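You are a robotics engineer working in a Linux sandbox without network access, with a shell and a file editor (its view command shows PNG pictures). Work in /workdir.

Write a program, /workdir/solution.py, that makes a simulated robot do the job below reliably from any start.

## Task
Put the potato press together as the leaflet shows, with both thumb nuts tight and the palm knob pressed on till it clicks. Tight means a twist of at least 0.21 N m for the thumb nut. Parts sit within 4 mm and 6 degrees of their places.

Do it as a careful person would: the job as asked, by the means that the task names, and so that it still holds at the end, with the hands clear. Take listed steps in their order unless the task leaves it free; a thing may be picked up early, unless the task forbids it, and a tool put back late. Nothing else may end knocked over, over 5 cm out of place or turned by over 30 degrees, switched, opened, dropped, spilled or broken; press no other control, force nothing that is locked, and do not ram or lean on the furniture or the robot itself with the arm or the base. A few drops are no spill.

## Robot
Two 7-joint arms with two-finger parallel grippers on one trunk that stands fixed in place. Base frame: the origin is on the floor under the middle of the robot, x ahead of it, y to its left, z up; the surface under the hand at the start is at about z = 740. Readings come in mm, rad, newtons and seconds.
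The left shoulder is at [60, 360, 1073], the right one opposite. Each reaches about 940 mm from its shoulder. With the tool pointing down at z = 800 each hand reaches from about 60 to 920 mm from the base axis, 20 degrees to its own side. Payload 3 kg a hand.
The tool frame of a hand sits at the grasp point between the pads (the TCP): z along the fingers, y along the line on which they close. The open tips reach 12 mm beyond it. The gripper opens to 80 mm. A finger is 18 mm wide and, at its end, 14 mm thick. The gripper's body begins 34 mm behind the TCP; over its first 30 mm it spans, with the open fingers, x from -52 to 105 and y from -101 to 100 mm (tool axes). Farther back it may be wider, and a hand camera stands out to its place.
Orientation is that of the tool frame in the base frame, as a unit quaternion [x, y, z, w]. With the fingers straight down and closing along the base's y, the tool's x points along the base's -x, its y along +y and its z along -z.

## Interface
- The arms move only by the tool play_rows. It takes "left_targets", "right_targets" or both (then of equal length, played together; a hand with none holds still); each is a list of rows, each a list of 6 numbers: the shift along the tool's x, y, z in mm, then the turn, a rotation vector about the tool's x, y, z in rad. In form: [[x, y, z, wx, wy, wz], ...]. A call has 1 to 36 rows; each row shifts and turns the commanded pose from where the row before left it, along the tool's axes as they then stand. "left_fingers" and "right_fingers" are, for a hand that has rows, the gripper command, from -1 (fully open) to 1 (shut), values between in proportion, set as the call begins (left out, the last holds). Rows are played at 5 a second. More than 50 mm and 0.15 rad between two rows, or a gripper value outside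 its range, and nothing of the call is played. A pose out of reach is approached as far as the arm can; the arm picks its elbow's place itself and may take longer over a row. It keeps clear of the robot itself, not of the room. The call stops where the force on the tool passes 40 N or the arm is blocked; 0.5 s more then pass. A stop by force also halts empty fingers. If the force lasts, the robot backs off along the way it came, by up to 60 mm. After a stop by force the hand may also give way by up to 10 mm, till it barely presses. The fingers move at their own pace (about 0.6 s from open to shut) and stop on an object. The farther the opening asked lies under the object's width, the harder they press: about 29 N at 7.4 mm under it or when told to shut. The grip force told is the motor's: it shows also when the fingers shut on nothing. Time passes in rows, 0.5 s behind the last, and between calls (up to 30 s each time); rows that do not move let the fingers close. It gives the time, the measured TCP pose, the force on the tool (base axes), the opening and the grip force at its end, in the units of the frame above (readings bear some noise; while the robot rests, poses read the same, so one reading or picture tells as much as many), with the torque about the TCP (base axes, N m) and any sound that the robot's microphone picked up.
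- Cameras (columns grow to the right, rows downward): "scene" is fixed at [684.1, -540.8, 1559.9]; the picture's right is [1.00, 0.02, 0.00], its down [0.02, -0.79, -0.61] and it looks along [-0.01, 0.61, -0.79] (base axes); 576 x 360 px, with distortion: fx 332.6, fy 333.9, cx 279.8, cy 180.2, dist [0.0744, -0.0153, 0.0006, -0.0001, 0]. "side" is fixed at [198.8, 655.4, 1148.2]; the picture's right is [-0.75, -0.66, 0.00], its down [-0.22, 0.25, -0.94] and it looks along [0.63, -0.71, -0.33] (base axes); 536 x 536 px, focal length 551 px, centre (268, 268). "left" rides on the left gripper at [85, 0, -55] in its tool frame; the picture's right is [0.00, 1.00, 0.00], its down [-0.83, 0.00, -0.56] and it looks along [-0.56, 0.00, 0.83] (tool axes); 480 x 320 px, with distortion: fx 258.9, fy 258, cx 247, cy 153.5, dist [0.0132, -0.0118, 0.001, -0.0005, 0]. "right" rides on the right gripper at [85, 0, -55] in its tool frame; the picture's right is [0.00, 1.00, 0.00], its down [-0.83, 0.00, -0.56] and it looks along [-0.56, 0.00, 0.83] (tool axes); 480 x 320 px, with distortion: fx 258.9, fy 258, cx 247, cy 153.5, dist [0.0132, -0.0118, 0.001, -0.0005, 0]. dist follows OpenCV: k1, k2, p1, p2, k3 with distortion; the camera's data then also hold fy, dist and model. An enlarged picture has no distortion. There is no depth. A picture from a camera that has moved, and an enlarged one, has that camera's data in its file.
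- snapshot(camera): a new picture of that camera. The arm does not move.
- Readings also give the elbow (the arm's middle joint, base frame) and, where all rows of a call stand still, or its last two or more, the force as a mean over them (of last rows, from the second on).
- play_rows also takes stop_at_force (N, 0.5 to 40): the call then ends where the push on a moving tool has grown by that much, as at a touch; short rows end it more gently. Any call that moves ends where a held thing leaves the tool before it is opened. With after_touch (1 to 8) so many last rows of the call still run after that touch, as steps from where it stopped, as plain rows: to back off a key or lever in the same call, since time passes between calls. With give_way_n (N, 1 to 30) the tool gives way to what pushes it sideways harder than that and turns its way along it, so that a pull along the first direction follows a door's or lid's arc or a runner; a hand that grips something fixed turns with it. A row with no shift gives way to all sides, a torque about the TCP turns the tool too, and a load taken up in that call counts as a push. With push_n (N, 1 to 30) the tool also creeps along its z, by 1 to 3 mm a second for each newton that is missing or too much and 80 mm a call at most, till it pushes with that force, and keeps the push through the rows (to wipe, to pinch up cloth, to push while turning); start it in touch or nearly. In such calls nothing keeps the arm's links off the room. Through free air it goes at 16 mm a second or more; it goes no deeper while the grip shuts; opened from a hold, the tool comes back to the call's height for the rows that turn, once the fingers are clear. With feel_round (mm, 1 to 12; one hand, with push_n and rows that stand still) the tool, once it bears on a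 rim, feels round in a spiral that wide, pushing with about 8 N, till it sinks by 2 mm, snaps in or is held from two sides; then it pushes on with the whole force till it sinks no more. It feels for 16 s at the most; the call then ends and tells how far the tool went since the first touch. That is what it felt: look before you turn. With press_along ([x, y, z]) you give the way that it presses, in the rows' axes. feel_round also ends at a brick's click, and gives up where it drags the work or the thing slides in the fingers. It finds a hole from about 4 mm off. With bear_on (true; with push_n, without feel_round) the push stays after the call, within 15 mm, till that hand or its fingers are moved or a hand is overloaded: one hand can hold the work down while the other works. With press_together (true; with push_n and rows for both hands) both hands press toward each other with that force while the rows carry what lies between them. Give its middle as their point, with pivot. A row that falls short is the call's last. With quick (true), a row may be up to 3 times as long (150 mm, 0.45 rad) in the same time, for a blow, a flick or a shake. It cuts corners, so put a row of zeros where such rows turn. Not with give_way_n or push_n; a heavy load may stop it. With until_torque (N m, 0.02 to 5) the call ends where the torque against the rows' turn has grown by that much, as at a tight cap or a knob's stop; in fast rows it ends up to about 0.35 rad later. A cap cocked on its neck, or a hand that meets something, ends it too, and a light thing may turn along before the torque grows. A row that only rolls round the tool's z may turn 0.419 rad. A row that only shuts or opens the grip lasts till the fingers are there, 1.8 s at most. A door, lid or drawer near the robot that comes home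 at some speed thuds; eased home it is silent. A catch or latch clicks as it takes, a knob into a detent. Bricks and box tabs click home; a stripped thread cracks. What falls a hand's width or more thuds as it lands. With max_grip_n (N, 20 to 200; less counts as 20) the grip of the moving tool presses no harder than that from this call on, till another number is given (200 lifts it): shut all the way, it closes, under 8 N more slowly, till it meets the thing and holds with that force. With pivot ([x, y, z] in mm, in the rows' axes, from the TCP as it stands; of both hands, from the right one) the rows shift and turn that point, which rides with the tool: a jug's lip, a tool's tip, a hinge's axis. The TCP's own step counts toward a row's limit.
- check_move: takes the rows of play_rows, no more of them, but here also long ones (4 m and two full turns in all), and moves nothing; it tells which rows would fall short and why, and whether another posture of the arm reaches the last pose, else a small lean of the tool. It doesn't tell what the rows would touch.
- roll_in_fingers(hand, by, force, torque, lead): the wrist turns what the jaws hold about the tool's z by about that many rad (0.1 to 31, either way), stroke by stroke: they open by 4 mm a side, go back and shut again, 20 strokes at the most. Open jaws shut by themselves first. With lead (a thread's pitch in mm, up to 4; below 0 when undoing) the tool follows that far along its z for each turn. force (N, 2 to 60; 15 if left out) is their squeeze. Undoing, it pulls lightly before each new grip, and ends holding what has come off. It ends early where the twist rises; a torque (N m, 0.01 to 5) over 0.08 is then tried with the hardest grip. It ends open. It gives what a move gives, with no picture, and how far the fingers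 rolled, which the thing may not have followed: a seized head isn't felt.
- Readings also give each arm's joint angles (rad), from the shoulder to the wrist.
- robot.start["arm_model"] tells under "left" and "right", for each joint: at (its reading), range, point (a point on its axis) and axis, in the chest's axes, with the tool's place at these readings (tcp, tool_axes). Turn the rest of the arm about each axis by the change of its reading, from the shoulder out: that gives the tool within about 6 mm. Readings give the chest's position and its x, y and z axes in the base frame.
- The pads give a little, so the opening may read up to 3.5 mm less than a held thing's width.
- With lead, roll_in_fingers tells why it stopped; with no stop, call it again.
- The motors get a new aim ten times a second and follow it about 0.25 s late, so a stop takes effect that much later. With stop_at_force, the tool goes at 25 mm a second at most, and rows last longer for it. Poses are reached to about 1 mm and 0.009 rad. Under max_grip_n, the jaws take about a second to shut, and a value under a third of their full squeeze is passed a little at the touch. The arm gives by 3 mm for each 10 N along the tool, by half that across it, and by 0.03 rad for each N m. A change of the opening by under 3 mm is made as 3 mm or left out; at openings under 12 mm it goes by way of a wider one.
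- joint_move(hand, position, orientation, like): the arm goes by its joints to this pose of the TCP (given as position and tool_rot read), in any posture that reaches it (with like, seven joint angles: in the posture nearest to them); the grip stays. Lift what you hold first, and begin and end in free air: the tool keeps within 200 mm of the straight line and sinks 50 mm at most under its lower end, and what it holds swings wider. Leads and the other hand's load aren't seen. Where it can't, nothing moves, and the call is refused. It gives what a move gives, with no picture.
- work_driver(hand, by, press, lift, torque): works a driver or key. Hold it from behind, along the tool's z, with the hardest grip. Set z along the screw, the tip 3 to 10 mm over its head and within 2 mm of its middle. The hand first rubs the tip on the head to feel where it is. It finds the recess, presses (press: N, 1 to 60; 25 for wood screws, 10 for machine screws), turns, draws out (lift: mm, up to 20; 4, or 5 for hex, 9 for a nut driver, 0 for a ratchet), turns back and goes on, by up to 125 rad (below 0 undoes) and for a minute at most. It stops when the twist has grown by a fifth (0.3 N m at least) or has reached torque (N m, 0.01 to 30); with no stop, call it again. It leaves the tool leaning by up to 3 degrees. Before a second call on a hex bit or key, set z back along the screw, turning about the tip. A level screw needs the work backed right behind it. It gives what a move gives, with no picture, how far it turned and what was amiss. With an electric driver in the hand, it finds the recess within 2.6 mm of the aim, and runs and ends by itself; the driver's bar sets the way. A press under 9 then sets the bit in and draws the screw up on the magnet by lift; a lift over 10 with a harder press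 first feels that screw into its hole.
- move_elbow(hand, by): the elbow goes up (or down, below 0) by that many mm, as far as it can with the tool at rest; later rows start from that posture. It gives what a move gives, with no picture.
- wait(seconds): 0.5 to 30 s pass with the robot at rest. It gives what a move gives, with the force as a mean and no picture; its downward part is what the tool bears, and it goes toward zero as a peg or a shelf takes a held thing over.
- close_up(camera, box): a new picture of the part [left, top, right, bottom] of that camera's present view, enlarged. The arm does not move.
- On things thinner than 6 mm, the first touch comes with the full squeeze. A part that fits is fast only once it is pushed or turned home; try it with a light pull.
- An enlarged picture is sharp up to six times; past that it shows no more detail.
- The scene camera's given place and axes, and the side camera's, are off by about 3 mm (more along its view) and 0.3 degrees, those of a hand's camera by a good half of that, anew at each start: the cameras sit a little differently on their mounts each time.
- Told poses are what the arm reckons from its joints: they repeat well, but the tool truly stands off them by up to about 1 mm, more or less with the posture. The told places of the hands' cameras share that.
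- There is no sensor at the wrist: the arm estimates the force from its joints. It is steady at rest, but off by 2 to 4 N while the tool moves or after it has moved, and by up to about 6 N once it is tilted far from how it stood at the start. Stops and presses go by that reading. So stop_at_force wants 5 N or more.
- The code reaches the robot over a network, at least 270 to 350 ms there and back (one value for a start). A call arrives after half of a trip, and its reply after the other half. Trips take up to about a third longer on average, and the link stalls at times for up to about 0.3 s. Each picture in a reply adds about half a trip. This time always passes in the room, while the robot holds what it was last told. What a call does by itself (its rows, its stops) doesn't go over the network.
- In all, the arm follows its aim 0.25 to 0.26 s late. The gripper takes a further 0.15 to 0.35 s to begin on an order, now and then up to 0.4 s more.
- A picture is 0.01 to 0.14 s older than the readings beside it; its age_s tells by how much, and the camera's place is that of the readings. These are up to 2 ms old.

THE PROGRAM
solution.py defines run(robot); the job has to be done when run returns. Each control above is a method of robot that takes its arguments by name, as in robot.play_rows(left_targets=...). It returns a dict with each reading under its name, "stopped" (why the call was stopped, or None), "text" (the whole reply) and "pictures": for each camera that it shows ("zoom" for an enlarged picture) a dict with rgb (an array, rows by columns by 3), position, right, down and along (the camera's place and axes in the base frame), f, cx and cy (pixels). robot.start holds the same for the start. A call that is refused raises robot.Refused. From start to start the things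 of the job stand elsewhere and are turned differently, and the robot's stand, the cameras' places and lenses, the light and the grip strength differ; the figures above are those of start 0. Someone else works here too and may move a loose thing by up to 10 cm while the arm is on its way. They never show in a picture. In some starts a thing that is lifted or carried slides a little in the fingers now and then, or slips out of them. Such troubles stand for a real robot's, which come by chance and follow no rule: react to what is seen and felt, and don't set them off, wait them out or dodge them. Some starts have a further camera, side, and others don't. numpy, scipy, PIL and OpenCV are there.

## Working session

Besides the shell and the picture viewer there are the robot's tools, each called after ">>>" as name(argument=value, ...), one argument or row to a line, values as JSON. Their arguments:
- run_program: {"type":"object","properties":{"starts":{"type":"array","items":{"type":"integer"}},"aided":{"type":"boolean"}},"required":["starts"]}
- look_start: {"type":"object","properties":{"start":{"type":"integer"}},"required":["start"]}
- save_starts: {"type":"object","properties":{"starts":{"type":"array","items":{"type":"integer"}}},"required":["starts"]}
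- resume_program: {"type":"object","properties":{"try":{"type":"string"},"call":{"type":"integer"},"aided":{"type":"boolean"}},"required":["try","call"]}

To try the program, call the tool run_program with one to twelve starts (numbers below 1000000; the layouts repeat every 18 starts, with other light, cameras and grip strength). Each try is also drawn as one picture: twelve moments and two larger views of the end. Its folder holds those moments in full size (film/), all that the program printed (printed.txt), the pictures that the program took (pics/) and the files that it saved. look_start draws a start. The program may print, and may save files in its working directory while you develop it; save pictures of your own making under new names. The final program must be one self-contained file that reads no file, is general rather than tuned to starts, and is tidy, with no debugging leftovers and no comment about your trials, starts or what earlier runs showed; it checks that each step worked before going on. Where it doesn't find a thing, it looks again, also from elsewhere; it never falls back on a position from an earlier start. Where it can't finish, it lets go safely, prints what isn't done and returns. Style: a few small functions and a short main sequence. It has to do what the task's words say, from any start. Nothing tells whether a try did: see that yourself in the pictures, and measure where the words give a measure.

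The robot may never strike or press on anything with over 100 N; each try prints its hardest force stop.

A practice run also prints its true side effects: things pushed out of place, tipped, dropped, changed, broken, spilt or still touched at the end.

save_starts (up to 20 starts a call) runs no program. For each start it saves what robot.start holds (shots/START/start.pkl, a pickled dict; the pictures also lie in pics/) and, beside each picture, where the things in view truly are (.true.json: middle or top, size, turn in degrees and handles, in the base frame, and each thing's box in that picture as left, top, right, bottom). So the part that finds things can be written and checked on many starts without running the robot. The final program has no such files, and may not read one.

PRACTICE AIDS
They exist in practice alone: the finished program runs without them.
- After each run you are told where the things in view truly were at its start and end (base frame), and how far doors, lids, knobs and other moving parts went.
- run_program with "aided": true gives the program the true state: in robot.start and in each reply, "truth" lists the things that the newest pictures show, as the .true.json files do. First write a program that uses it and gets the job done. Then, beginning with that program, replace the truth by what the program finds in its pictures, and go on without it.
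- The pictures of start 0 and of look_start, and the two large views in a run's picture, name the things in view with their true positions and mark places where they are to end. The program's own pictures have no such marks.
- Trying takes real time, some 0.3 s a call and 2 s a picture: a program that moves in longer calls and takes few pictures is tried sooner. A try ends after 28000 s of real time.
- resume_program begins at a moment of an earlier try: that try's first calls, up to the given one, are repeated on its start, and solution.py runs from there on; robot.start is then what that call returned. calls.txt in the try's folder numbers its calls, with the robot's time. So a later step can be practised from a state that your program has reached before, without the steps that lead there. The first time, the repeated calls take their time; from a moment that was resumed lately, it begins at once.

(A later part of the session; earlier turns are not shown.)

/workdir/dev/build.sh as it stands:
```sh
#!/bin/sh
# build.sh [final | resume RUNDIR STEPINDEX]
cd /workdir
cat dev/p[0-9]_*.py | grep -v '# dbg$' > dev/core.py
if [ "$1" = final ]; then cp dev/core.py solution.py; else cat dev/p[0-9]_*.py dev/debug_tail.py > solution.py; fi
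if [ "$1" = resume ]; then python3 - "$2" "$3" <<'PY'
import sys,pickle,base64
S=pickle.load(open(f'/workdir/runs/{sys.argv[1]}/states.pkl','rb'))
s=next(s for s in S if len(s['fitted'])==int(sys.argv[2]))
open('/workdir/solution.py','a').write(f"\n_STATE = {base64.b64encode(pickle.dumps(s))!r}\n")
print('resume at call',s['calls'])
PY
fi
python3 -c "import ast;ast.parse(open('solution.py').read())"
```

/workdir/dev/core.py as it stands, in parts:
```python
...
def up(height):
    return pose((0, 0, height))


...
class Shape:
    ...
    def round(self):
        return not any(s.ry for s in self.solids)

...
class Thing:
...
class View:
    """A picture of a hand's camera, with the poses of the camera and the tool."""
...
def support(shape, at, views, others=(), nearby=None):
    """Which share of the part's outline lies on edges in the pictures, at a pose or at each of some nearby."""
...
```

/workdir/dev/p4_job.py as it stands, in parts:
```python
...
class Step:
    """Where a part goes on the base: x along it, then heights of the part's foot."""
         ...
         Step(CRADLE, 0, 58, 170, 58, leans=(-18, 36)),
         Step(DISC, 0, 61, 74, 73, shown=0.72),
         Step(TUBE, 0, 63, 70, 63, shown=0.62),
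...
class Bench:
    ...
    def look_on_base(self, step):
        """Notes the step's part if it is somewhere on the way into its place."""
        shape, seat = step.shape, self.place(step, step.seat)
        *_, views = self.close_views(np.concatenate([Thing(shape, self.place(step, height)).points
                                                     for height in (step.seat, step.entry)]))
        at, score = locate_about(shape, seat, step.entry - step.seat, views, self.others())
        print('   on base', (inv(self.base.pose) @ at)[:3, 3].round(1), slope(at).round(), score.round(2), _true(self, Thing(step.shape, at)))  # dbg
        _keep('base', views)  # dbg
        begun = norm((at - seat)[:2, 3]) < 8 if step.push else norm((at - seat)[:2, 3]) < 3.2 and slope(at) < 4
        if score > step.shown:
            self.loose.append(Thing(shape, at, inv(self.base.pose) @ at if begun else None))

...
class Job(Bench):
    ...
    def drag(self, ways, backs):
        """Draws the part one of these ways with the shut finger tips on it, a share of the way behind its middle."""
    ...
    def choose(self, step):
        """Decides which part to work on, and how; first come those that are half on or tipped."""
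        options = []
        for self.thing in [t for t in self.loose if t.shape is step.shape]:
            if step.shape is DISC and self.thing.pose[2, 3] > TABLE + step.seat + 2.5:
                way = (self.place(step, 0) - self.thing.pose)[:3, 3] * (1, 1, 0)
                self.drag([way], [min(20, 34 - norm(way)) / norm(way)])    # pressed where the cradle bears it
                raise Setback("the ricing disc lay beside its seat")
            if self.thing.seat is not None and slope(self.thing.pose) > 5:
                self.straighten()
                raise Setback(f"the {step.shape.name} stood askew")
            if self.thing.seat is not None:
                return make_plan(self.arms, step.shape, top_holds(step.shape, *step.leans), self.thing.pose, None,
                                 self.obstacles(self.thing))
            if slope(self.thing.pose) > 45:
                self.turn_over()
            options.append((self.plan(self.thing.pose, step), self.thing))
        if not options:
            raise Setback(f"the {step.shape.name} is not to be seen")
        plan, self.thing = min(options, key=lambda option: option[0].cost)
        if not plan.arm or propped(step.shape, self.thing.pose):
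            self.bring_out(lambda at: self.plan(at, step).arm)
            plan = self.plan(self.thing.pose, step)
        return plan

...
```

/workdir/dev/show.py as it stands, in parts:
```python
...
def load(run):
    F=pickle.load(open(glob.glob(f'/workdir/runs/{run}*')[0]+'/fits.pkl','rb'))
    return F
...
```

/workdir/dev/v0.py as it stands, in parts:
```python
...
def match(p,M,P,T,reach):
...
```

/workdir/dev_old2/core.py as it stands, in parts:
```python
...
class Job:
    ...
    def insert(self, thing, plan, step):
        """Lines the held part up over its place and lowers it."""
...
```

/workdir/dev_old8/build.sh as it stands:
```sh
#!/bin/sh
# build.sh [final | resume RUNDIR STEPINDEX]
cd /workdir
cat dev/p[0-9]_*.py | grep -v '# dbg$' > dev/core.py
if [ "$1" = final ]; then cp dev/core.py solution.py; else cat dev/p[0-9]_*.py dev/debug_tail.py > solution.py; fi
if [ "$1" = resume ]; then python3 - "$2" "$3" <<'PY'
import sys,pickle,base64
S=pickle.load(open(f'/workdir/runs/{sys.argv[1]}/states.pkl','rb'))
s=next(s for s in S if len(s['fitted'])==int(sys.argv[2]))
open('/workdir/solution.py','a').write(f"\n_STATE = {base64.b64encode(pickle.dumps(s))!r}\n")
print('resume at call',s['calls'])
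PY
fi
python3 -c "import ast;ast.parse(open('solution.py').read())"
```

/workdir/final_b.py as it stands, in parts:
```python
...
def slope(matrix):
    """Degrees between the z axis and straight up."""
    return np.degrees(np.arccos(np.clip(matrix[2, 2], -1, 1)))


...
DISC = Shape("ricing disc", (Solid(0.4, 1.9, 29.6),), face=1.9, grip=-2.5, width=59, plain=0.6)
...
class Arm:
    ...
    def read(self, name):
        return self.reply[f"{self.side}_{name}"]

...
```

```bash
cd /workdir; cat dev/p[0-9]_*.py | grep -v '# dbg$' > dev/core.py; cat > /tmp/tube.py <<'E'
import sys,glob,pickle,re,numpy as np
sys.path.insert(0,'/workdir/dev')
import core as c
SH={s.name:s for s in vars(c).values() if isinstance(s,c.Shape)}
for d in sorted(glob.glob('/workdir/runs/0*')):
    try:
        K=pickle.load(open(d+'/kept.pkl','rb')); S=pickle.load(open(d+'/states.pkl','rb'))
    except Exception as e: continue
    marks=[(m.group(1),float(m.group(2))) for m in (re.match(r'([a-z]+ [a-z]+) -?\d+ time ([\d.]+)',l) for l in open(d+'/printed.txt')) if m]
    for tag,t,views,truth in K:
        if tag!='survey': continue
        cur=[n for n,tm in marks if tm<=t]
        if not cur or cur[-1] not in ('press plunger','hopper tube','bridge bar'): continue
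        st=[s for s in S if len(s['fitted'])>=5]
        if not st: continue
        s=st[0]
        base=c.Thing(c.BASE,s['base']); fitted=[c.Thing(SH[n],p,q) for n,p,q in s['fitted']][:5]
        V=[c.View(*v) for v in views]
        tr=[(x['centre'],x['tilt']) for x in truth or () if x['name']=='hopper tube']
        print(d.split('/')[-1],cur[-1],t,round(float(c.support(c.TUBE,s['base']@c.up(63),V,[base]+fitted)),2),tr)
E
python3 /tmp/tube.py
```

```text
014_start36 press plunger 539.8 0.61 [([757.0, -17.0, 833.0], 0)]
014_start36 press plunger 595.6 0.56 [([757.0, -17.0, 833.0], 0)]
014_start39 press plunger 426.3 0.56 [([765.0, -22.0, 833.0], 0)]
014_start39 press plunger 481.9 0.56 [([765.0, -22.0, 833.0], 0)]
014_start40 press plunger 484.8 0.62 [([697.0, 68.0, 834.0], 0)]
014_start40 press plunger 540.6 0.54 [([697.0, 68.0, 834.0], 0)]
014_start41 press plunger 452.8 0.55 [([770.0, -41.0, 834.0], 0)]
014_start41 press plunger 511.2 0.57 [([770.0, -41.0, 834.0], 0)]
014_start42 press plunger 425.3 0.63 [([765.0, -7.0, 833.0], 0)]
014_start42 press plunger 482.0 0.57 [([765.0, -7.0, 833.0], 0)]
014_start43 press plunger 491.1 0.63 [([757.0, 72.0, 834.0], 0)]
014_start43 press plunger 547.2 0.58 [([757.0, 72.0, 834.0], 0)]
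014_start44 press plunger 450.2 0.58 [([765.0, -26.0, 834.0], 0)]
014_start44 press plunger 508.4 0.58 [([765.0, -26.0, 834.0], 0)]
015_start45 hopper tube 454.9 0.12 [([793.0, 215.0, 770.0], 90)]
015_start45 hopper tube 523.0 0.06 [([793.0, 215.0, 770.0], 90)]
019_start47 hopper tube 420.4 0.07 [([741.0, 187.0, 770.0], 90)]
019_start49 hopper tube 386.9 0.07 [([836.0, 354.0, 770.0], 0)]
022_start52 hopper tube 830.9 0.05 [([637.0, -89.0, 770.0], 0)]
022_start53 bridge bar 858.5 0.52 [([755.0, -9.0, 834.0], 0)]
022_start53 bridge bar 940.7 0.51 [([755.0, -9.0, 834.0], 0)]
022_start53 bridge bar 1021.6 0.57 [([755.0, -9.0, 834.0], 0)]
022_start53 bridge bar 1101.6 0.49 [([755.0, -9.0, 834.0], 0)]
022_start53 bridge bar 1182.0 0.52 [([755.0, -9.0, 834.0], 0)]
022_start55 hopper tube 569.6 0.08 [([811.0, 108.0, 774.0], 100)]
022_start55 hopper tube 824.4 0.13 [([811.0, 108.0, 774.0], 100)]
022_start55 press plunger 1087.0 0.73 [([755.0, -22.0, 833.0], 180)]
022_start55 press plunger 1315.8 0.6 [([756.0, -22.0, 834.0], 180)]
022_start55 press plunger 1579.4 0.57 [([756.0, -22.0, 834.0], 180)]
022_start55 press plunger 1786.3 0.58 [([756.0, -22.0, 834.0], 180)]
022_start55 press plunger 1894.7 0.61 [([756.0, -22.0, 834.0], 180)]
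022_start56 hopper tube 764.6 0.1 [([770.0, 226.0, 770.0], 0)]
022_start56 press plunger 892.3 0.68 [([765.0, -66.0, 833.0], 0)]
022_start56 bridge bar 1029.8 0.61 [([763.0, -65.0, 834.0], 0)]
022_start56 bridge bar 1109.4 0.62 [([763.0, -65.0, 834.0], 0)]
022_start56 bridge bar 1189.7 0.61 [([763.0, -65.0, 834.0], 0)]
022_start56 bridge bar 1267.0 0.59 [([763.0, -65.0, 834.0], 0)]
022_start56 bridge bar 1346.3 0.61 [([763.0, -65.0, 834.0], 0)]
022_start60 hopper tube 627.1 0.03 [([568.0, -148.0, 770.0], 0)]
022_start60 press plunger 759.5 0.73 [([764.0, -7.0, 833.0], 0)]
022_start60 press plunger 1036.0 0.77 [([764.0, -7.0, 833.0], 0)]
022_start60 press plunger 1305.3 0.69 [([764.0, -7.0, 833.0], 0)]
022_start60 press plunger 1525.4 0.72 [([764.0, -7.0, 833.0], 0)]
022_start60 press plunger 1797.0 0.77 [([764.0, -7.0, 833.0], 0)]
022_start61 press plunger 762.3 0.72 [([757.0, 73.0, 833.0], 0)]
022_start61 bridge bar 889.6 0.57 [([758.0, 73.0, 833.0], 0)]
022_start61 bridge bar 985.4 0.54 [([758.0, 73.0, 833.0], 0)]
022_start61 bridge bar 1065.1 0.49 [([758.0, 73.0, 833.0], 0)]
022_start61 bridge bar 1139.9 0.59 [([758.0, 73.0, 833.0], 0)]
022_start61 bridge bar 1216.2 0.56 [([758.0, 73.0, 833.0], 0)]
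022_start62 hopper tube 785.1 0.07 [([870.0, 263.0, 770.0], 0)]
025_start53 bridge bar 852.4 0.49 [([755.0, -9.0, 834.0], 0)]
025_start53 bridge bar 969.3 0.52 [([755.0, -9.0, 834.0], 0)]
025_start53 bridge bar 1073.2 0.55 [([755.0, -9.0, 834.0], 0)]
025_start54 press plunger 554.6 0.77 [([756.0, -17.0, 833.0], 0)]
025_start59 press plunger 710.2 0.71 [([769.0, -42.0, 833.0], 0)]
025_start59 press plunger 827.1 0.69 [([769.0, -42.0, 833.0], 0)]
025_start59 press plunger 944.0 0.69 [([769.0, -42.0, 833.0], 0)]
025_start59 press plunger 1109.3 0.71 [([769.0, -42.0, 833.0], 0)]
025_start59 press plunger 1241.0 0.68 [([769.0, -42.0, 833.0], 0)]
025_start59 press plunger 1354.9 0.7 [([769.0, -42.0, 833.0], 0)]
025_start59 press plunger 1454.9 0.71 [([769.0, -42.0, 833.0], 0)]
026_start63 bridge bar 469.6 0.59 [([722.0, -19.0, 834.0], 0)]
026_start63 bridge bar 695.4 0.63 [([722.0, -19.0, 834.0], 0)]
026_start63 bridge bar 842.0 0.59 [([722.0, -19.0, 834.0], 0)]
026_start63 bridge bar 1031.1 0.6 [([722.0, -19.0, 834.0], 0)]
026_start63 bridge bar 1320.3 0.62 [([722.0, -19.0, 834.0], 0)]
026_start63 bridge bar 1422.8 0.58 [([722.0, -19.0, 834.0], 0)]
026_start63 bridge bar 1590.5 0.59 [([722.0, -19.0, 834.0], 0)]
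026_start65 hopper tube 889.5 0.07 [([595.0, 156.0, 770.0], 90)]
026_start67 hopper tube 471.3 0.07 [([794.0, 272.0, 770.0], 0)]
026_start68 press plunger 430.7 0.7 [([765.0, -4.0, 833.0], 0)]
027_start69 hopper tube 380.9 0.12 [([746.0, 282.0, 770.0], 0)]
027_start76 bridge bar 972.2 0.59 [([694.0, 70.0, 834.0], 0)]
027_start76 bridge bar 1075.4 0.58 [([694.0, 70.0, 834.0], 0)]
027_start76 bridge bar 1182.9 0.55 [([694.0, 70.0, 834.0], 0)]
031_start87 bridge bar 715.6 0.51 []
035_start94 press plunger 434.9 0.56 [([696.0, 67.0, 833.0], 0)]
035_start94 press plunger 523.0 0.65 [([696.0, 67.0, 834.0], 0)]
035_start94 press plunger 613.1 0.57 [([696.0, 68.0, 834.0], 0)]
035_start94 press plunger 697.7 0.64 [([696.0, 68.0, 834.0], 0)]
037_start101 press plunger 554.0 0.57 [([751.0, 30.0, 833.0], 0)]
037_start101 press plunger 689.5 0.62 [([751.0, 30.0, 833.0], 0)]
037_start101 press plunger 836.4 0.09 [([626.0, 176.0, 770.0], 0)]
037_start101 press plunger 1340.4 0.09 [([626.0, 176.0, 770.0], 0)]
037_start101 press plunger 1805.3 0.17 [([626.0, 176.0, 770.0], 0)]
037_start101 press plunger 2319.4 0.08 [([626.0, 176.0, 770.0], 0)]
037_start101 press plunger 2757.3 0.09 [([626.0, 176.0, 770.0], 0)]
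037_start101 press plunger 3220.6 0.16 [([626.0, 176.0, 770.0], 0)]
037_start101 press plunger 3716.0 0.07 [([626.0, 176.0, 770.0], 0)]
038_start101 press plunger 553.2 0.57 [([751.0, 30.0, 833.0], 0)]
038_start101 press plunger 683.9 0.61 [([751.0, 30.0, 833.0], 0)]
038_start101 press plunger 841.9 0.55 [([752.0, 30.0, 834.0], 0)]
039_start20 hopper tube 942.0 0.01 [([776.0, -40.0, 840.0], 2)]
039_start20 hopper tube 1219.2 0.01 [([776.0, -40.0, 840.0], 2)]
039_start20 hopper tube 1489.1 0.04 [([776.0, -40.0, 840.0], 2)]
039_start20 hopper tube 1805.7 0.01 [([776.0, -40.0, 840.0], 2)]
039_start24 hopper tube 605.7 0.74 [([766.0, -7.0, 833.0], 0)]
039_start26 hopper tube 400.3 0.43 [([767.0, -21.0, 839.0], 12)]
039_start26 press plunger 513.8 0.12 [([831.0, -67.0, 782.0], 91)]
039_start26 press plunger 795.0 0.13 [([831.0, -67.0, 782.0], 91)]
039_start26 press plunger 1036.8 0.03 [([831.0, -67.0, 782.0], 91)]
039_start26 press plunger 1368.0 0.12 [([831.0, -67.0, 782.0], 91)]
039_start35 press plunger 413.5 0.52 [([755.0, -9.0, 833.0], 0)]
039_start35 press plunger 825.4 0.55 [([755.0, -9.0, 833.0], 0)]
039_start35 press plunger 942.4 0.53 [([756.0, -9.0, 833.0], 0)]
039_start35 press plunger 1057.9 0.5 [([755.0, -9.0, 833.0], 0)]
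040_start19 hopper tube 668.7 0.09 [([994.0, 1229.0, 30.0], 90)]
040_start19 hopper tube 917.2 0.13 [([994.0, 1229.0, 30.0], 90)]
040_start19 hopper tube 1203.4 0.1 [([994.0, 1229.0, 30.0], 90)]
040_start19 hopper tube 1464.7 0.08 [([994.0, 1229.0, 30.0], 90)]
040_start19 hopper tube 1715.0 0.12 [([994.0, 1229.0, 30.0], 90)]
040_start20 hopper tube 1081.5 0.12 [([739.0, -232.0, 770.0], 90)]
040_start20 press plunger 1347.3 0.11 [([575.0, 41.0, 770.0], 90)]
040_start20 press plunger 1755.8 0.03 []
040_start20 press plunger 2272.5 0.7 [([763.0, -66.0, 833.0], 180)]
040_start20 press plunger 2643.5 0.68 [([763.0, -66.0, 833.0], 180)]
040_start20 press plunger 3061.8 0.73 [([763.0, -66.0, 833.0], 180)]
040_start20 press plunger 3309.5 0.71 [([763.0, -66.0, 833.0], 180)]
040_start25 hopper tube 805.0 0.1 [([588.0, 0.0, 770.0], 90)]
040_start25 press plunger 1064.2 0.71 [([758.0, 72.0, 833.0], 0)]
040_start25 press plunger 1361.2 0.68 [([758.0, 72.0, 833.0], 0)]
040_start25 press plunger 1457.8 0.67 [([758.0, 72.0, 833.0], 0)]
040_start25 press plunger 1551.6 0.71 [([758.0, 72.0, 833.0], 0)]
040_start25 press plunger 1996.4 0.68 [([758.0, 72.0, 833.0], 0)]
```

```bash
cd /workdir; python3 - <<'E'
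p='dev/p4_job.py'; import glob
def sub(a,b):
    hits=[f for f in glob.glob('dev/p[0-9]_*.py') if a in open(f).read()]
    assert len(hits)==1,(a,hits)
    s=open(hits[0]).read(); assert s.count(a)==1
    open(hits[0],'w').write(s.replace(a,b))
sub("Step(DISC, 0, 61, 74, 73, shown=0.72)","Step(DISC, 0, 61, 74, 73, shown=0.86)")
sub("< 3.2 and slope(at) < 4\n","< 3.2 and slope(at) < 5\n")
sub("""                self.drag([way], [min(20, 34 - norm(way)) / norm(way)])""",
"""                way *= 1 + 4 / norm(way)    # the arm gives a little
                self.drag([way], [min(20, 38 - norm(way)) / norm(way)])""")
E
dev/build.sh final; cp solution.py final_c.py; grep -n 'dbg\|_keep\|_true\|_inject\|_mark\|_resume\|truth\|open(' solution.py; awk 'length>120{print FILENAME": "FNR}' solution.py; python3 -m pyflakes solution.py 2>&1 | head; python3 -c "import solution"; diff final_b.py solution.py | head -170
```

```text
python3.13: No module named pyflakes
87a88
>     askew: tuple = ()   # the tilts at which it may stick in its place
117c118
< DISC = Shape("ricing disc", (Solid(0.4, 1.9, 29.6),), face=1.9, grip=-2.5, width=59, plain=0.6)
---
> DISC = Shape("ricing disc", (Solid(0.4, 1.9, 29.6),), face=1.9, grip=-2.5, width=59, askew=(6, 10, 14), plain=0.6)
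119c120
<              face=60, grip=42, width=60, falls=(90,), foot=20)
---
>              face=60, grip=42, width=60, falls=(90,), foot=20, askew=(6, 10, 14))
121c122,123
<                 ((0, 2.9, 115.1),), face=11.8, grip=82, width=12, falls=(103,), foot=35, plain=0.4)
---
>                 ((0, 2.9, 115.1),), face=11.8, grip=82, width=12, falls=(103,), foot=35,
>                 askew=tuple(range(9, 46, 4)), plain=0.4)
280c282,283
<         core = apply(inv(self.pose), other.points + 0.2 * (other.points.mean(0) - other.points))
---
>         skins = [skin([s]) for s in other.shape.solids]
>         core = apply(inv(self.pose) @ other.pose, np.concatenate([0.8 * p + 0.2 * p.mean(0) for p in skins]))
463c466
< def measure_load(shape, expected, view):
---
> def measure_load(shape, expected, view, others=()):
467c470,482
<     return locate(shape, expected, [view], (aside, aside, 5, 4 * swing, 0), spread)
---
>     return locate(shape, expected, [view], (aside, aside, 5, 4 * swing, 0), spread, others)
> 
> 
> def locate_about(shape, seat, depth, views, others):
>     """The best pose for a part on the way into a seat that deep: upright, askew, or off its middle at the mouth."""
>     middle, along, aside = seat @ up(depth / 2), depth / 2 + 4, 4 if shape is PLUNGER else 20
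>     askew = sorted((search(shape, middle @ spin(turn) @ lean(tilt), views, (aside, 0, along, 0, 0), others)
>                     for turn, tilt in product(range(0, 360, 5), shape.askew)),
>                    key=lambda at: -support(shape, at, views, others))
>     at, score = locate(shape, middle, views, (1.5, 1.5, along, 0, 0), (1, 1, 3, 0.01, 0.01, 0.01), others)
>     finds = [(at, score + 0.03), locate(shape, seat @ up(depth - 2), views, (40, 40, 0, 0, 0.2), PROPPED, others),
>              *(locate(shape, at, views, (3, 3, 3, 0.05, 0.05), PROPPED, others) for at in askew[:5])]
>     return max(finds, key=lambda find: find[1])
766a782
>     shown: float = 0.5  # at least this share of its outline shows when it is on the base
770c786
<          Step(CUP, 0, 10, 16, 10),
---
>          Step(CUP, 0, 10, 16, 10, shown=0.72),
772,775c788,791
<          Step(DISC, 0, 61, 74, 73),
<          Step(TUBE, 0, 63, 70, 63),
<          Step(PLUNGER, 0, 63, 123, 63, push=True),
<          Step(BRIDGE, 0, 146, 178, 146, leans=(-12, 36)),
---
>          Step(DISC, 0, 61, 74, 73, shown=0.86),
>          Step(TUBE, 0, 63, 70, 63, shown=0.62),
>          Step(PLUNGER, 0, 63, 123, 63, push=True, shown=0.39),
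>          Step(BRIDGE, 0, 146, 178, 146, leans=(-12, 36), shown=0.62),
910a927,930
>     @property
>     def steps_left(self):
>         return STEPS[len(self.fitted):]
> 
1005,1011c1025,1031
<         ends = [Thing(step.shape, self.place(step, height)).points for height in (step.seat, step.entry)]
<         *_, views = self.close_views(np.concatenate(ends))
<         at, score = locate(step.shape, self.place(step, (step.seat + step.entry) / 2), views,
<                            (1.5, 1.5, (step.entry - step.seat) / 2 + 4, 0, 0), (1, 1, 3, 0.01, 0.01, 0.01),
<                            self.others())
<         if score > step.shape.plain - 0.08:
<             self.loose.append(Thing(step.shape, at, inv(self.base.pose) @ at))
---
>         shape, seat = step.shape, self.place(step, step.seat)
>         *_, views = self.close_views(np.concatenate([Thing(shape, self.place(step, height)).points
>                                                      for height in (step.seat, step.entry)]))
>         at, score = locate_about(shape, seat, step.entry - step.seat, views, self.others())
>         begun = norm((at - seat)[:2, 3]) < 8 if step.push else norm((at - seat)[:2, 3]) < 3.2 and slope(at) < 5
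>         if score > step.shown:
>             self.loose.append(Thing(shape, at, inv(self.base.pose) @ at if begun else None))
1044c1064
<             if score > thing.shape.plain - 0.1 and np.abs(off[:3, 3]).max() < 3.2 and slope(off) < 4:
---
>             if score > step.shown and np.abs(off[:3, 3]).max() < 3.2 and slope(off) < 4:
1090,1091c1110,1111
<         view = self.show_load(plan)
<         at, score = locate(shape, view.tool @ grip, [view], (2, 2, 0, 0, 0), (2, 2, 0.2, 1e-4, 1e-4, 0.02))
---
>         view, others = self.show_load(plan), self.others(self.thing)
>         at, score = locate(shape, view.tool @ grip, [view], (2, 2, 0, 0, 0), (2, 2, 0.2, 1e-4, 1e-4, 0.02), others)
1093c1113
<         plan.bias = inv(measure_load(shape, at, view)[0]) @ at
---
>         plan.bias = inv(measure_load(shape, at, view, others)[0]) @ at
1135,1136c1155,1156
<     def drag(self):
<         """Draws the part into the open with the shut finger tips on it; from behind, they topple a bar on edge."""
---
>     def drag(self, ways, backs):
>         """Draws the part one of these ways with the shut finger tips on it, a share of the way behind its middle."""
1140,1142c1160,1161
<         top = np.r_[middle, body[aside < aside.min() + 8, 2].max()]
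<         backs = (0.45, 0) if on_side(thing.pose) and not thing.shape.round else (0,)
<         for back, way, tilt in product(backs, ways_out(thing, points), (0, 16, 32, 48)):
---
>         top = np.r_[middle, body[aside < aside.min() + 8, 2].max() + 2 * (thing.shape is DISC)]
>         for back, way, tilt in product(backs, ways, (0, 16, 32, 48)):
1161,1162c1180,1181
<         if not plan.arm:
<             self.drag()
---
>         if not plan.arm:    # pressed from behind, a bar on its edge topples
>             self.drag(ways_out(thing, points), (0.45, 0) if on_side(thing.pose) and not shape.round else (0,))
1311a1331,1348
>     def straighten(self):
>         """Swings a part that is wedged in its place upright about its foot; lifted, it would take the tube along."""
>         thing, shape, points = self.thing, self.thing.shape, self.obstacles(self.thing)
> 
>         def upright(at):
>             return pose(apply(at, (0, 0, shape.face / 2))) @ spin(heading(at)) @ up(-shape.face)
> 
>         def finishes(plan):
>             tool = upright(plan.start) @ plan.hold
>             return plan.arm.strain(tool) < np.inf and clearance(tool, gap(shape, plan.hold), points) > 2.5
> 
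>         plans = [make_plan([arm], shape, [hold], thing.pose, None, points)
>                  for arm, hold in product(self.arms, top_holds(shape, -48, 48))]
>         plan = min((plan for plan in plans if plan.arm and finishes(plan)), key=lambda p: p.cost, default=Plan(np.inf))
>         self.pick(plan)
>         plan.arm.move(upright(plan.start) @ plan.hold, stop_at_force=25)
>         thing.pose = plan.arm.tool @ inv(plan.hold)
> 
1315a1353,1360
>             if step.shape is DISC and self.thing.pose[2, 3] > TABLE + step.seat + 2.5:
>                 way = (self.place(step, 0) - self.thing.pose)[:3, 3] * (1, 1, 0)
>                 way *= 1 + 4 / norm(way)    # the arm gives a little
>                 self.drag([way], [min(20, 38 - norm(way)) / norm(way)])    # pressed where the cradle bears it
>                 raise Setback("the ricing disc lay beside its seat")
>             if self.thing.seat is not None and slope(self.thing.pose) > 5:
>                 self.straighten()
>                 raise Setback(f"the {step.shape.name} stood askew")
1361c1406
<     def look_again(self, step, turn):
---
>     def look_again(self, turn):
1362a1408
>         step = self.steps_left[0]
1366c1412,1414
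<         if lost.shape is step.shape and norm((lost.pose - self.place(step, 0))[:2, 3]) < 50:
---
>         if step.shape is PLUNGER and support(TUBE, self.fitted[-1].pose, views, self.others(self.fitted[-1])) < 0.23:
>             self.fitted.pop()   # nothing holds the tube in yet
>         elif lost.shape is step.shape and norm((lost.pose - self.place(step, 0))[:2, 3]) < 70:
1372,1373c1420,1421
<     def do(self, step):
<         """Fits the step's part, with new looks and tries after setbacks; tells whether it is on."""
---
>     def fit_next(self):
>         """Fits the next part, with new looks and tries after setbacks; tells whether it is on."""
1377c1425
<                     self.look_again(step, turn)
---
>                     self.look_again(turn)
1380c1428
<                 self.fit_part(step)
---
>                 self.fit_part(self.steps_left[0])
1390,1391c1438,1439
<     for step in STEPS:
<         if not job.do(step):
---
>     while job.steps_left:
>         if not job.fit_next():
```

>>> run_program(
  starts=[107,108,109,110,111,113,114,115,116,117],
  aided=false,
)

```text
start 107: the program ran to its end; ended at 1296 s after 414 calls; force stops 0; side effects: none; picture: runs/041_start107/film.png
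truly, at the start (base frame, mm): press base middle [756.0, -10.0, 825.0], turned -91.0 degrees; mash cup middle [643.0, 184.0, 759.0], turned -95.0 degrees; spacer sleeve middle [657.0, 370.0, 761.0], turned -68.0 degrees; spacer sleeve middle [706.0, 355.0, 761.0], turned 137.0 degrees; hopper cradle middle [640.0, 23.0, 746.0], turned -92.0 degrees; ricing disc middle [677.0, 280.0, 761.0], turned -74.0 degrees; hopper tube middle [586.0, 299.0, 770.0], turned -106.0 degrees; press plunger middle [761.0, 282.0, 797.0], turned -1.0 degrees; bridge bar middle [549.0, 106.0, 746.0], turned -103.0 degrees; buffer ring middle [621.0, -270.0, 744.0], turned 62.0 degrees; thumb nut middle [704.0, -280.0, 747.0], turned 110.0 degrees; thumb nut middle [775.0, -165.0, 747.0], turned -151.0 degrees; palm knob middle [607.0, -109.0, 752.0], turned 15.0 degrees; disc rest middle [677.0, 280.0, 750.0], turned -74.0 degrees; rack rod middle [695.0, 463.0, 762.0], turned 0.0 degrees; rack rod middle [695.0, 496.0, 762.0], turned 0.0 degrees
truly, at the end (base frame, mm): press base middle [756.0, -10.0, 825.0], turned -91.0 degrees; mash cup middle [756.0, -9.0, 769.0], turned -121.0 degrees; spacer sleeve middle [756.0, 60.0, 777.0], turned -126.0 degrees; spacer sleeve middle [754.0, -80.0, 777.0], turned 111.0 degrees; hopper cradle middle [756.0, -9.0, 804.0], turned -91.0 degrees; ricing disc middle [755.0, -9.0, 802.0], turned -95.0 degrees; hopper tube middle [756.0, -9.0, 833.0], turned -145.0 degrees; press plunger middle [755.0, -10.0, 861.0], turned -21.0 degrees; bridge bar middle [755.0, -9.0, 892.0], turned -91.0 degrees; buffer ring middle [756.0, -9.0, 902.0], turned 94.0 degrees; thumb nut middle [754.0, -80.0, 905.0], turned 112.0 degrees; thumb nut middle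 [757.0, 60.0, 905.0], turned -157.0 degrees; palm knob middle [755.0, -10.0, 920.0], turned 14.0 degrees; rack rod middle [695.0, 463.0, 762.0], turned 0.0 degrees; rack rod middle [695.0, 496.0, 762.0], turned 0.0 degrees; rack rod middle [695.0, 529.0, 762.0], turned 0.0 degrees
the left arm was stopped: stopped in row 8 (left hand): the held thing left the tool; the commanded pose is now the measured one
the right arm was stopped: stopped in row 10 (right hand): the held thing left the tool; the commanded pose is now the measured one
The potato press is put together.

start 108: the program ran to its end; ended at 1338 s after 438 calls; force stops 1, the hardest at 241 N; side effects: none; picture: runs/041_start108/film.png
truly, at the start (base frame, mm): press base middle [756.0, -17.0, 825.0], turned -93.0 degrees; mash cup middle [918.0, 254.0, 759.0], turned 116.0 degrees; spacer sleeve middle [826.0, 310.0, 761.0], turned -58.0 degrees; spacer sleeve middle [778.0, 251.0, 761.0], turned -17.0 degrees; hopper cradle middle [640.0, -5.0, 746.0], turned -92.0 degrees; ricing disc middle [679.0, 180.0, 761.0], turned -100.0 degrees; hopper tube middle [734.0, 335.0, 770.0], turned 166.0 degrees; press plunger middle [558.0, 280.0, 797.0], turned -28.0 degrees; bridge bar middle [539.0, 81.0, 746.0], turned -70.0 degrees; buffer ring middle [764.0, -192.0, 744.0], turned 172.0 degrees; thumb nut middle [555.0, -126.0, 747.0], turned 96.0 degrees; thumb nut middle [589.0, -263.0, 747.0], turned 53.0 degrees; palm knob middle [683.0, -296.0, 752.0], turned -140.0 degrees; disc rest middle [679.0, 180.0, 750.0], turned -100.0 degrees; rack rod middle [695.0, 413.0, 762.0], turned 0.0 degrees; rack rod middle [695.0, 446.0, 762.0], turned 0.0 degrees
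truly, at the end (base frame, mm): press base middle [766.0, -9.0, 825.0], turned -85.0 degrees; mash cup middle [766.0, -6.0, 773.0], turned 125.0 degrees; spacer sleeve middle [761.0, 60.0, 777.0], turned -83.0 degrees; spacer sleeve middle [772.0, -79.0, 777.0], turned -108.0 degrees; hopper cradle middle [767.0, -9.0, 804.0], turned -85.0 degrees; ricing disc middle [768.0, -9.0, 802.0], turned -105.0 degrees; hopper tube middle [768.0, -9.0, 834.0], turned 128.0 degrees; press plunger middle [768.0, -9.0, 861.0], turned -36.0 degrees; bridge bar middle [767.0, -10.0, 892.0], turned -86.0 degrees; buffer ring middle [767.0, -9.0, 902.0], turned -177.0 degrees; thumb nut middle [771.0, -79.0, 905.0], turned 94.0 degrees; thumb nut middle [760.0, 60.0, 905.0], turned 6.0 degrees; palm knob middle [768.0, -9.0, 920.0], turned -126.0 degrees; rack rod middle [695.0, 413.0, 762.0], turned 0.0 degrees; rack rod middle [695.0, 446.0, 762.0], turned 0.0 degrees; rack rod middle [695.0, 479.0, 762.0], turned 0.0 degrees
the thumb nut is not in its place
the buffer ring has shifted in the hand
The potato press is put together.

start 109: the program ran to its end; ended at 1098 s after 373 calls; force stops 0; side effects: none; picture: runs/041_start109/film.png
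truly, at the start (base frame, mm): press base middle [755.0, -21.0, 825.0], turned -91.0 degrees; mash cup middle [569.0, 308.0, 759.0], turned -147.0 degrees; spacer sleeve middle [745.0, 125.0, 761.0], turned 110.0 degrees; spacer sleeve middle [648.0, 314.0, 761.0], turned 87.0 degrees; hopper cradle middle [612.0, -2.0, 746.0], turned -88.0 degrees; ricing disc middle [625.0, 164.0, 761.0], turned -126.0 degrees; hopper tube middle [769.0, 227.0, 770.0], turned 149.0 degrees; press plunger middle [525.0, -69.0, 797.0], turned 82.0 degrees; bridge bar middle [566.0, -238.0, 746.0], turned -142.0 degrees; buffer ring middle [837.0, -299.0, 744.0], turned 155.0 degrees; thumb nut middle [705.0, -161.0, 747.0], turned 43.0 degrees; thumb nut middle [691.0, -251.0, 747.0], turned -152.0 degrees; palm knob middle [778.0, -239.0, 752.0], turned 86.0 degrees; disc rest middle [625.0, 164.0, 750.0], turned -126.0 degrees; rack rod middle [695.0, 413.0, 762.0], turned 0.0 degrees; rack rod middle [695.0, 446.0, 762.0], turned 0.0 degrees
truly, at the end (base frame, mm): press base middle [755.0, -21.0, 825.0], turned -91.0 degrees; mash cup middle [755.0, -20.0, 769.0], turned 156.0 degrees; spacer sleeve middle [756.0, 50.0, 777.0], turned 129.0 degrees; spacer sleeve middle [753.0, -90.0, 777.0], turned 71.0 degrees; hopper cradle middle [754.0, -21.0, 804.0], turned -91.0 degrees; ricing disc middle [755.0, -20.0, 802.0], turned -142.0 degrees; hopper tube middle [754.0, -21.0, 833.0], turned 112.0 degrees; press plunger middle [754.0, -21.0, 861.0], turned 75.0 degrees; bridge bar middle [755.0, -21.0, 892.0], turned -91.0 degrees; buffer ring middle [754.0, -21.0, 902.0], turned 179.0 degrees; thumb nut middle [756.0, 49.0, 905.0], turned 34.0 degrees; thumb nut middle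 [753.0, -91.0, 905.0], turned -166.0 degrees; palm knob middle [754.0, -21.0, 921.0], turned 100.0 degrees; rack rod middle [695.0, 413.0, 762.0], turned 0.0 degrees; rack rod middle [695.0, 446.0, 762.0], turned 0.0 degrees; rack rod middle [695.0, 479.0, 762.0], turned 0.0 degrees
the left arm was stopped: stopped in row 5 (left hand): the held thing left the tool; the commanded pose is now the measured one
The potato press is put together.

start 110: the program ran to its end; ended at 1185 s after 377 calls; force stops 1, the hardest at 40 N; side effects: none; picture: runs/041_start110/film.png
truly, at the start (base frame, mm): press base middle [764.0, -66.0, 825.0], turned -93.0 degrees; mash cup middle [704.0, 145.0, 759.0], turned -137.0 degrees; spacer sleeve middle [555.0, 169.0, 761.0], turned 85.0 degrees; spacer sleeve middle [590.0, 337.0, 761.0], turned -8.0 degrees; hopper cradle middle [643.0, -5.0, 746.0], turned -84.0 degrees; ricing disc middle [636.0, 274.0, 761.0], turned -89.0 degrees; hopper tube middle [775.0, 275.0, 770.0], turned -105.0 degrees; press plunger middle [865.0, 259.0, 797.0], turned -65.0 degrees; bridge bar middle [555.0, -97.0, 746.0], turned -92.0 degrees; buffer ring middle [633.0, -225.0, 744.0], turned 39.0 degrees; thumb nut middle [620.0, -318.0, 747.0], turned -5.0 degrees; thumb nut middle [702.0, -214.0, 747.0], turned -65.0 degrees; palm knob middle [733.0, -304.0, 752.0], turned 96.0 degrees; disc rest middle [636.0, 274.0, 750.0], turned -89.0 degrees; rack rod middle [695.0, 413.0, 762.0], turned 0.0 degrees
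truly, at the end (base frame, mm): press base middle [763.0, -66.0, 825.0], turned -93.0 degrees; mash cup middle [763.0, -66.0, 769.0], turned -130.0 degrees; spacer sleeve middle [760.0, -137.0, 777.0], turned 59.0 degrees; spacer sleeve middle [767.0, 4.0, 777.0], turned -25.0 degrees; hopper cradle middle [763.0, -66.0, 804.0], turned 87.0 degrees; ricing disc middle [764.0, -66.0, 802.0], turned -131.0 degrees; hopper tube middle [762.0, -65.0, 833.0], turned -149.0 degrees; press plunger middle [761.0, -66.0, 861.0], turned -94.0 degrees; bridge bar middle [763.0, -66.0, 892.0], turned -93.0 degrees; buffer ring middle [763.0, -65.0, 902.0], turned 53.0 degrees; thumb nut middle [760.0, -136.0, 905.0], turned -14.0 degrees; thumb nut middle [767.0, 4.0, 905.0], turned -62.0 degrees; palm knob middle [762.0, -66.0, 921.0], turned 113.0 degrees; rack rod middle [695.0, 413.0, 762.0], turned 0.0 degrees; rack rod middle [695.0, 446.0, 762.0], turned 0.0 degrees; disc rest middle [636.0, 274.0, 750.0], turned -89.0 degrees
the bridge bar is not where it was
The potato press is put together.

start 111: the program ran to its end; ended at 1162 s after 383 calls; force stops 0; side effects: none; picture: runs/041_start111/film.png
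truly, at the start (base frame, mm): press base middle [765.0, -20.0, 825.0], turned -90.0 degrees; mash cup middle [748.0, 131.0, 759.0], turned 1.0 degrees; spacer sleeve middle [930.0, 253.0, 761.0], turned -4.0 degrees; spacer sleeve middle [573.0, 345.0, 761.0], turned 4.0 degrees; hopper cradle middle [636.0, -7.0, 746.0], turned -78.0 degrees; ricing disc middle [699.0, 263.0, 761.0], turned -84.0 degrees; hopper tube middle [587.0, 204.0, 770.0], turned -58.0 degrees; press plunger middle [770.0, -191.0, 797.0], turned -78.0 degrees; bridge bar middle [542.0, -2.0, 746.0], turned 93.0 degrees; buffer ring middle [699.0, -298.0, 744.0], turned -159.0 degrees; thumb nut middle [697.0, -166.0, 747.0], turned 99.0 degrees; thumb nut middle [788.0, -318.0, 747.0], turned 40.0 degrees; palm knob middle [546.0, -243.0, 752.0], turned 153.0 degrees; disc rest middle [699.0, 263.0, 750.0], turned -84.0 degrees; rack rod middle [695.0, 413.0, 762.0], turned 0.0 degrees; rack rod middle [695.0, 446.0, 762.0], turned 0.0 degrees
truly, at the end (base frame, mm): press base middle [763.0, -22.0, 825.0], turned -87.0 degrees; mash cup middle [764.0, -22.0, 769.0], turned -6.0 degrees; spacer sleeve middle [760.0, 48.0, 777.0], turned 23.0 degrees; spacer sleeve middle [767.0, -92.0, 777.0], turned -13.0 degrees; hopper cradle middle [764.0, -22.0, 804.0], turned 93.0 degrees; ricing disc middle [764.0, -21.0, 802.0], turned -124.0 degrees; hopper tube middle [764.0, -23.0, 833.0], turned -56.0 degrees; press plunger middle [764.0, -24.0, 861.0], turned -66.0 degrees; bridge bar middle [764.0, -22.0, 892.0], turned 93.0 degrees; buffer ring middle [764.0, -23.0, 902.0], turned -141.0 degrees; thumb nut middle [760.0, 48.0, 905.0], turned 106.0 degrees; thumb nut middle [766.0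, -92.0, 905.0], turned 38.0 degrees; palm knob middle [764.0, -24.0, 920.0], turned 161.0 degrees; rack rod middle [695.0, 413.0, 762.0], turned 0.0 degrees; rack rod middle [695.0, 446.0, 762.0], turned 0.0 degrees; rack rod middle [695.0, 479.0, 762.0], turned 0.0 degrees
the right arm was stopped: stopped in row 4 (right hand): the held thing left the tool; the commanded pose is now the measured one
The potato press is put together.

start 113: the program ran to its end; ended at 1103 s after 344 calls; force stops 0; side effects: none; picture: runs/041_start113/film.png
truly, at the start (base frame, mm): press base middle [769.0, -42.0, 825.0], turned -90.0 degrees; mash cup middle [596.0, 198.0, 759.0], turned -158.0 degrees; spacer sleeve middle [802.0, 277.0, 761.0], turned 6.0 degrees; spacer sleeve middle [932.0, 257.0, 761.0], turned 95.0 degrees; hopper cradle middle [570.0, 78.0, 746.0], turned -178.0 degrees; ricing disc middle [680.0, 250.0, 761.0], turned -90.0 degrees; hopper tube middle [555.0, 330.0, 770.0], turned 93.0 degrees; press plunger middle [757.0, 200.0, 797.0], turned -166.0 degrees; bridge bar middle [570.0, -112.0, 746.0], turned -53.0 degrees; buffer ring middle [735.0, -182.0, 744.0], turned -94.0 degrees; thumb nut middle [707.0, -339.0, 747.0], turned 156.0 degrees; thumb nut middle [618.0, -356.0, 747.0], turned -82.0 degrees; palm knob middle [708.0, -248.0, 752.0], turned -168.0 degrees; disc rest middle [680.0, 250.0, 750.0], turned -90.0 degrees; rack rod middle [695.0, 413.0, 762.0], turned 0.0 degrees; rack rod middle [695.0, 446.0, 762.0], turned 0.0 degrees
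truly, at the end (base frame, mm): press base middle [769.0, -42.0, 825.0], turned -90.0 degrees; mash cup middle [770.0, -42.0, 769.0], turned -163.0 degrees; spacer sleeve middle [769.0, -112.0, 777.0], turned 21.0 degrees; spacer sleeve middle [768.0, 28.0, 777.0], turned 72.0 degrees; hopper cradle middle [768.0, -41.0, 804.0], turned 90.0 degrees; ricing disc middle [769.0, -41.0, 802.0], turned -130.0 degrees; hopper tube middle [768.0, -41.0, 833.0], turned 47.0 degrees; press plunger middle [768.0, -42.0, 861.0], turned 170.0 degrees; bridge bar middle [769.0, -42.0, 892.0], turned -90.0 degrees; buffer ring middle [769.0, -42.0, 902.0], turned -116.0 degrees; thumb nut middle [769.0, 28.0, 905.0], turned 173.0 degrees; thumb nut middle [768.0, -112.0, 905.0], turned -84.0 degrees; palm knob middle [768.0, -42.0, 920.0], turned -153.0 degrees; rack rod middle [695.0, 413.0, 762.0], turned 0.0 degrees; rack rod middle [695.0, 446.0, 762.0], turned 0.0 degrees; rack rod middle [695.0, 479.0, 762.0], turned 0.0 degrees
The potato press is put together.

start 114: the program ran to its end; ended at 1398 s after 491 calls; force stops 0; side effects: none; picture: runs/041_start114/film.png
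truly, at the start (base frame, mm): press base middle [764.0, -7.0, 825.0], turned -87.0 degrees; mash cup middle [801.0, 303.0, 759.0], turned -77.0 degrees; spacer sleeve middle [597.0, 257.0, 761.0], turned -115.0 degrees; spacer sleeve middle [648.0, 284.0, 761.0], turned 49.0 degrees; hopper cradle middle [638.0, 5.0, 746.0], turned -88.0 degrees; ricing disc middle [711.0, 258.0, 761.0], turned -87.0 degrees; hopper tube middle [760.0, 154.0, 770.0], turned -131.0 degrees; press plunger middle [631.0, 154.0, 797.0], turned -102.0 degrees; bridge bar middle [539.0, 23.0, 746.0], turned 71.0 degrees; buffer ring middle [648.0, -341.0, 744.0], turned -81.0 degrees; thumb nut middle [812.0, -330.0, 747.0], turned -7.0 degrees; thumb nut middle [600.0, -228.0, 747.0], turned 131.0 degrees; palm knob middle [708.0, -302.0, 752.0], turned 35.0 degrees; disc rest middle [711.0, 258.0, 750.0], turned -87.0 degrees; rack rod middle [695.0, 413.0, 762.0], turned 0.0 degrees; rack rod middle [695.0, 446.0, 762.0], turned 0.0 degrees
truly, at the end (base frame, mm): press base middle [765.0, -6.0, 825.0], turned -86.0 degrees; mash cup middle [764.0, -6.0, 769.0], turned -116.0 degrees; spacer sleeve middle [770.0, -76.0, 777.0], turned -150.0 degrees; spacer sleeve middle [760.0, 64.0, 777.0], turned 45.0 degrees; hopper cradle middle [764.0, -6.0, 804.0], turned -86.0 degrees; ricing disc middle [764.0, -7.0, 802.0], turned -105.0 degrees; hopper tube middle [764.0, -6.0, 833.0], turned -158.0 degrees; press plunger middle [764.0, -7.0, 861.0], turned -113.0 degrees; bridge bar middle [765.0, -6.0, 892.0], turned 94.0 degrees; buffer ring middle [765.0, -6.0, 902.0], turned -59.0 degrees; thumb nut middle [760.0, 64.0, 905.0], turned 18.0 degrees; thumb nut middle [769.0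, -76.0, 905.0], turned 128.0 degrees; palm knob middle [764.0, -7.0, 921.0], turned 47.0 degrees; rack rod middle [695.0, 413.0, 762.0], turned 0.0 degrees; rack rod middle [695.0, 446.0, 762.0], turned 0.0 degrees; rack rod middle [695.0, 479.0, 762.0], turned 0.0 degrees
the hopper cradle has shifted in the hand
the right arm was stopped: stopped in row 7 (right hand): the held thing left the tool; the commanded pose is now the measured one
no hand can take the bridge bar
the palm knob is not where it was
The potato press is put together.

start 115: the program ran to its end; ended at 996 s after 315 calls; force stops 0; side effects: none; picture: runs/041_start115/film.png
truly, at the start (base frame, mm): press base middle [757.0, 72.0, 825.0], turned -86.0 degrees; mash cup middle [730.0, 267.0, 759.0], turned -76.0 degrees; spacer sleeve middle [592.0, -54.0, 761.0], turned 8.0 degrees; spacer sleeve middle [545.0, 304.0, 761.0], turned 13.0 degrees; hopper cradle middle [637.0, 80.0, 746.0], turned -90.0 degrees; ricing disc middle [689.0, 398.0, 761.0], turned -92.0 degrees; hopper tube middle [847.0, 361.0, 770.0], turned 13.0 degrees; press plunger middle [597.0, 393.0, 797.0], turned 32.0 degrees; bridge bar middle [551.0, 88.0, 746.0], turned -99.0 degrees; buffer ring middle [772.0, -246.0, 744.0], turned -101.0 degrees; thumb nut middle [695.0, -193.0, 747.0], turned 117.0 degrees; thumb nut middle [693.0, -104.0, 747.0], turned -9.0 degrees; palm knob middle [547.0, -229.0, 752.0], turned -31.0 degrees; disc rest middle [689.0, 398.0, 750.0], turned -92.0 degrees; rack rod middle [695.0, 513.0, 762.0], turned 0.0 degrees; rack rod middle [695.0, 546.0, 762.0], turned 0.0 degrees
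truly, at the end (base frame, mm): press base middle [757.0, 72.0, 825.0], turned -86.0 degrees; mash cup middle [757.0, 71.0, 769.0], turned -112.0 degrees; spacer sleeve middle [762.0, 3.0, 777.0], turned 17.0 degrees; spacer sleeve middle [752.0, 142.0, 777.0], turned -33.0 degrees; hopper cradle middle [756.0, 72.0, 804.0], turned -86.0 degrees; ricing disc middle [757.0, 72.0, 802.0], turned -108.0 degrees; hopper tube middle [756.0, 73.0, 833.0], turned -33.0 degrees; press plunger middle [756.0, 73.0, 861.0], turned 6.0 degrees; bridge bar middle [757.0, 72.0, 892.0], turned -86.0 degrees; buffer ring middle [756.0, 73.0, 902.0], turned -82.0 degrees; thumb nut middle [762.0, 3.0, 905.0], turned 107.0 degrees; thumb nut middle [752.0, 142.0, 905.0], turned 7.0 degrees; palm knob middle [756.0, 73.0, 921.0], turned -1.0 degrees; disc rest middle [689.0, 398.0, 750.0], turned -92.0 degrees; rack rod middle [695.0, 513.0, 762.0], turned 0.0 degrees; rack rod middle [695.0, 546.0, 762.0], turned 0.0 degrees
The potato press is put together.

start 116: the program ran to its end; ended at 1090 s after 334 calls; force stops 0; side effects: none; picture: runs/041_start116/film.png
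truly, at the start (base frame, mm): press base middle [764.0, -27.0, 825.0], turned -92.0 degrees; mash cup middle [766.0, 339.0, 759.0], turned 117.0 degrees; spacer sleeve middle [734.0, 237.0, 761.0], turned 115.0 degrees; spacer sleeve middle [634.0, 201.0, 761.0], turned -72.0 degrees; hopper cradle middle [632.0, 36.0, 746.0], turned -98.0 degrees; ricing disc middle [575.0, 251.0, 761.0], turned -89.0 degrees; hopper tube middle [862.0, 306.0, 770.0], turned -168.0 degrees; press plunger middle [628.0, 337.0, 797.0], turned -87.0 degrees; bridge bar middle [533.0, -26.0, 746.0], turned 83.0 degrees; buffer ring middle [587.0, -101.0, 744.0], turned -91.0 degrees; thumb nut middle [660.0, -337.0, 747.0], turned -149.0 degrees; thumb nut middle [548.0, -309.0, 747.0], turned -109.0 degrees; palm knob middle [745.0, 143.0, 752.0], turned -91.0 degrees; rack rod middle [695.0, 413.0, 762.0], turned 0.0 degrees; disc rest middle [575.0, 251.0, 750.0], turned -89.0 degrees; rack rod middle [695.0, 446.0, 762.0], turned 0.0 degrees
truly, at the end (base frame, mm): press base middle [764.0, -27.0, 825.0], turned -92.0 degrees; mash cup middle [764.0, -27.0, 769.0], turned 65.0 degrees; spacer sleeve middle [767.0, 43.0, 777.0], turned 97.0 degrees; spacer sleeve middle [761.0, -98.0, 777.0], turned -102.0 degrees; hopper cradle middle [764.0, -27.0, 804.0], turned -92.0 degrees; ricing disc middle [763.0, -27.0, 802.0], turned -117.0 degrees; hopper tube middle [763.0, -27.0, 834.0], turned 139.0 degrees; press plunger middle [763.0, -27.0, 861.0], turned -113.0 degrees; bridge bar middle [765.0, -28.0, 892.0], turned 88.0 degrees; buffer ring middle [764.0, -28.0, 902.0], turned -97.0 degrees; thumb nut middle [767.0, 43.0, 905.0], turned -123.0 degrees; thumb nut middle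 [761.0, -97.0, 905.0], turned -114.0 degrees; palm knob middle [764.0, -28.0, 921.0], turned -104.0 degrees; disc rest middle [575.0, 251.0, 750.0], turned -89.0 degrees; rack rod middle [695.0, 413.0, 762.0], turned 0.0 degrees; rack rod middle [695.0, 446.0, 762.0], turned 0.0 degrees
The potato press is put together.

start 117: the program ran to its end; ended at 1744 s after 470 calls; force stops 0; side effects: press sleeve1 on the floor; picture: runs/041_start117/film.png
truly, at the start (base frame, mm): press base middle [721.0, -20.0, 825.0], turned -85.0 degrees; mash cup middle [729.0, 153.0, 759.0], turned -72.0 degrees; spacer sleeve middle [854.0, 277.0, 761.0], turned -160.0 degrees; spacer sleeve middle [510.0, 234.0, 761.0], turned -104.0 degrees; hopper cradle middle [568.0, 4.0, 746.0], turned 98.0 degrees; ricing disc middle [673.0, 253.0, 761.0], turned -95.0 degrees; hopper tube middle [761.0, 321.0, 770.0], turned 77.0 degrees; press plunger middle [590.0, 225.0, 797.0], turned -26.0 degrees; bridge bar middle [558.0, -279.0, 746.0], turned 100.0 degrees; buffer ring middle [802.0, -207.0, 744.0], turned 103.0 degrees; thumb nut middle [757.0, -264.0, 747.0], turned -97.0 degrees; thumb nut middle [681.0, -280.0, 747.0], turned 23.0 degrees; palm knob middle [569.0, -132.0, 752.0], turned -135.0 degrees; disc rest middle [673.0, 253.0, 750.0], turned -95.0 degrees; press leaflet middle [942.0, 4.0, 873.0], turned -90.0 degrees; rack rod middle [695.0, 413.0, 762.0], turned 0.0 degrees
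truly, at the end (base frame, mm): 
the right arm was stopped: stopped in row 5 (right hand): the held thing left the tool; the commanded pose is now the measured one
the spacer sleeve is not to be seen
the spacer sleeve is not to be seen
the spacer sleeve is not to be seen
the spacer sleeve is not to be seen
the spacer sleeve is not to be seen
the spacer sleeve is not to be seen
the spacer sleeve is not to be seen
the spacer sleeve is not to be seen
the spacer sleeve is not to be seen
the spacer sleeve is not to be seen
Not fitted: spacer sleeve, mash cup, hopper cradle, ricing disc, hopper tube, press plunger, bridge bar, thumb nut, thumb nut, buffer ring, palm knob.
```

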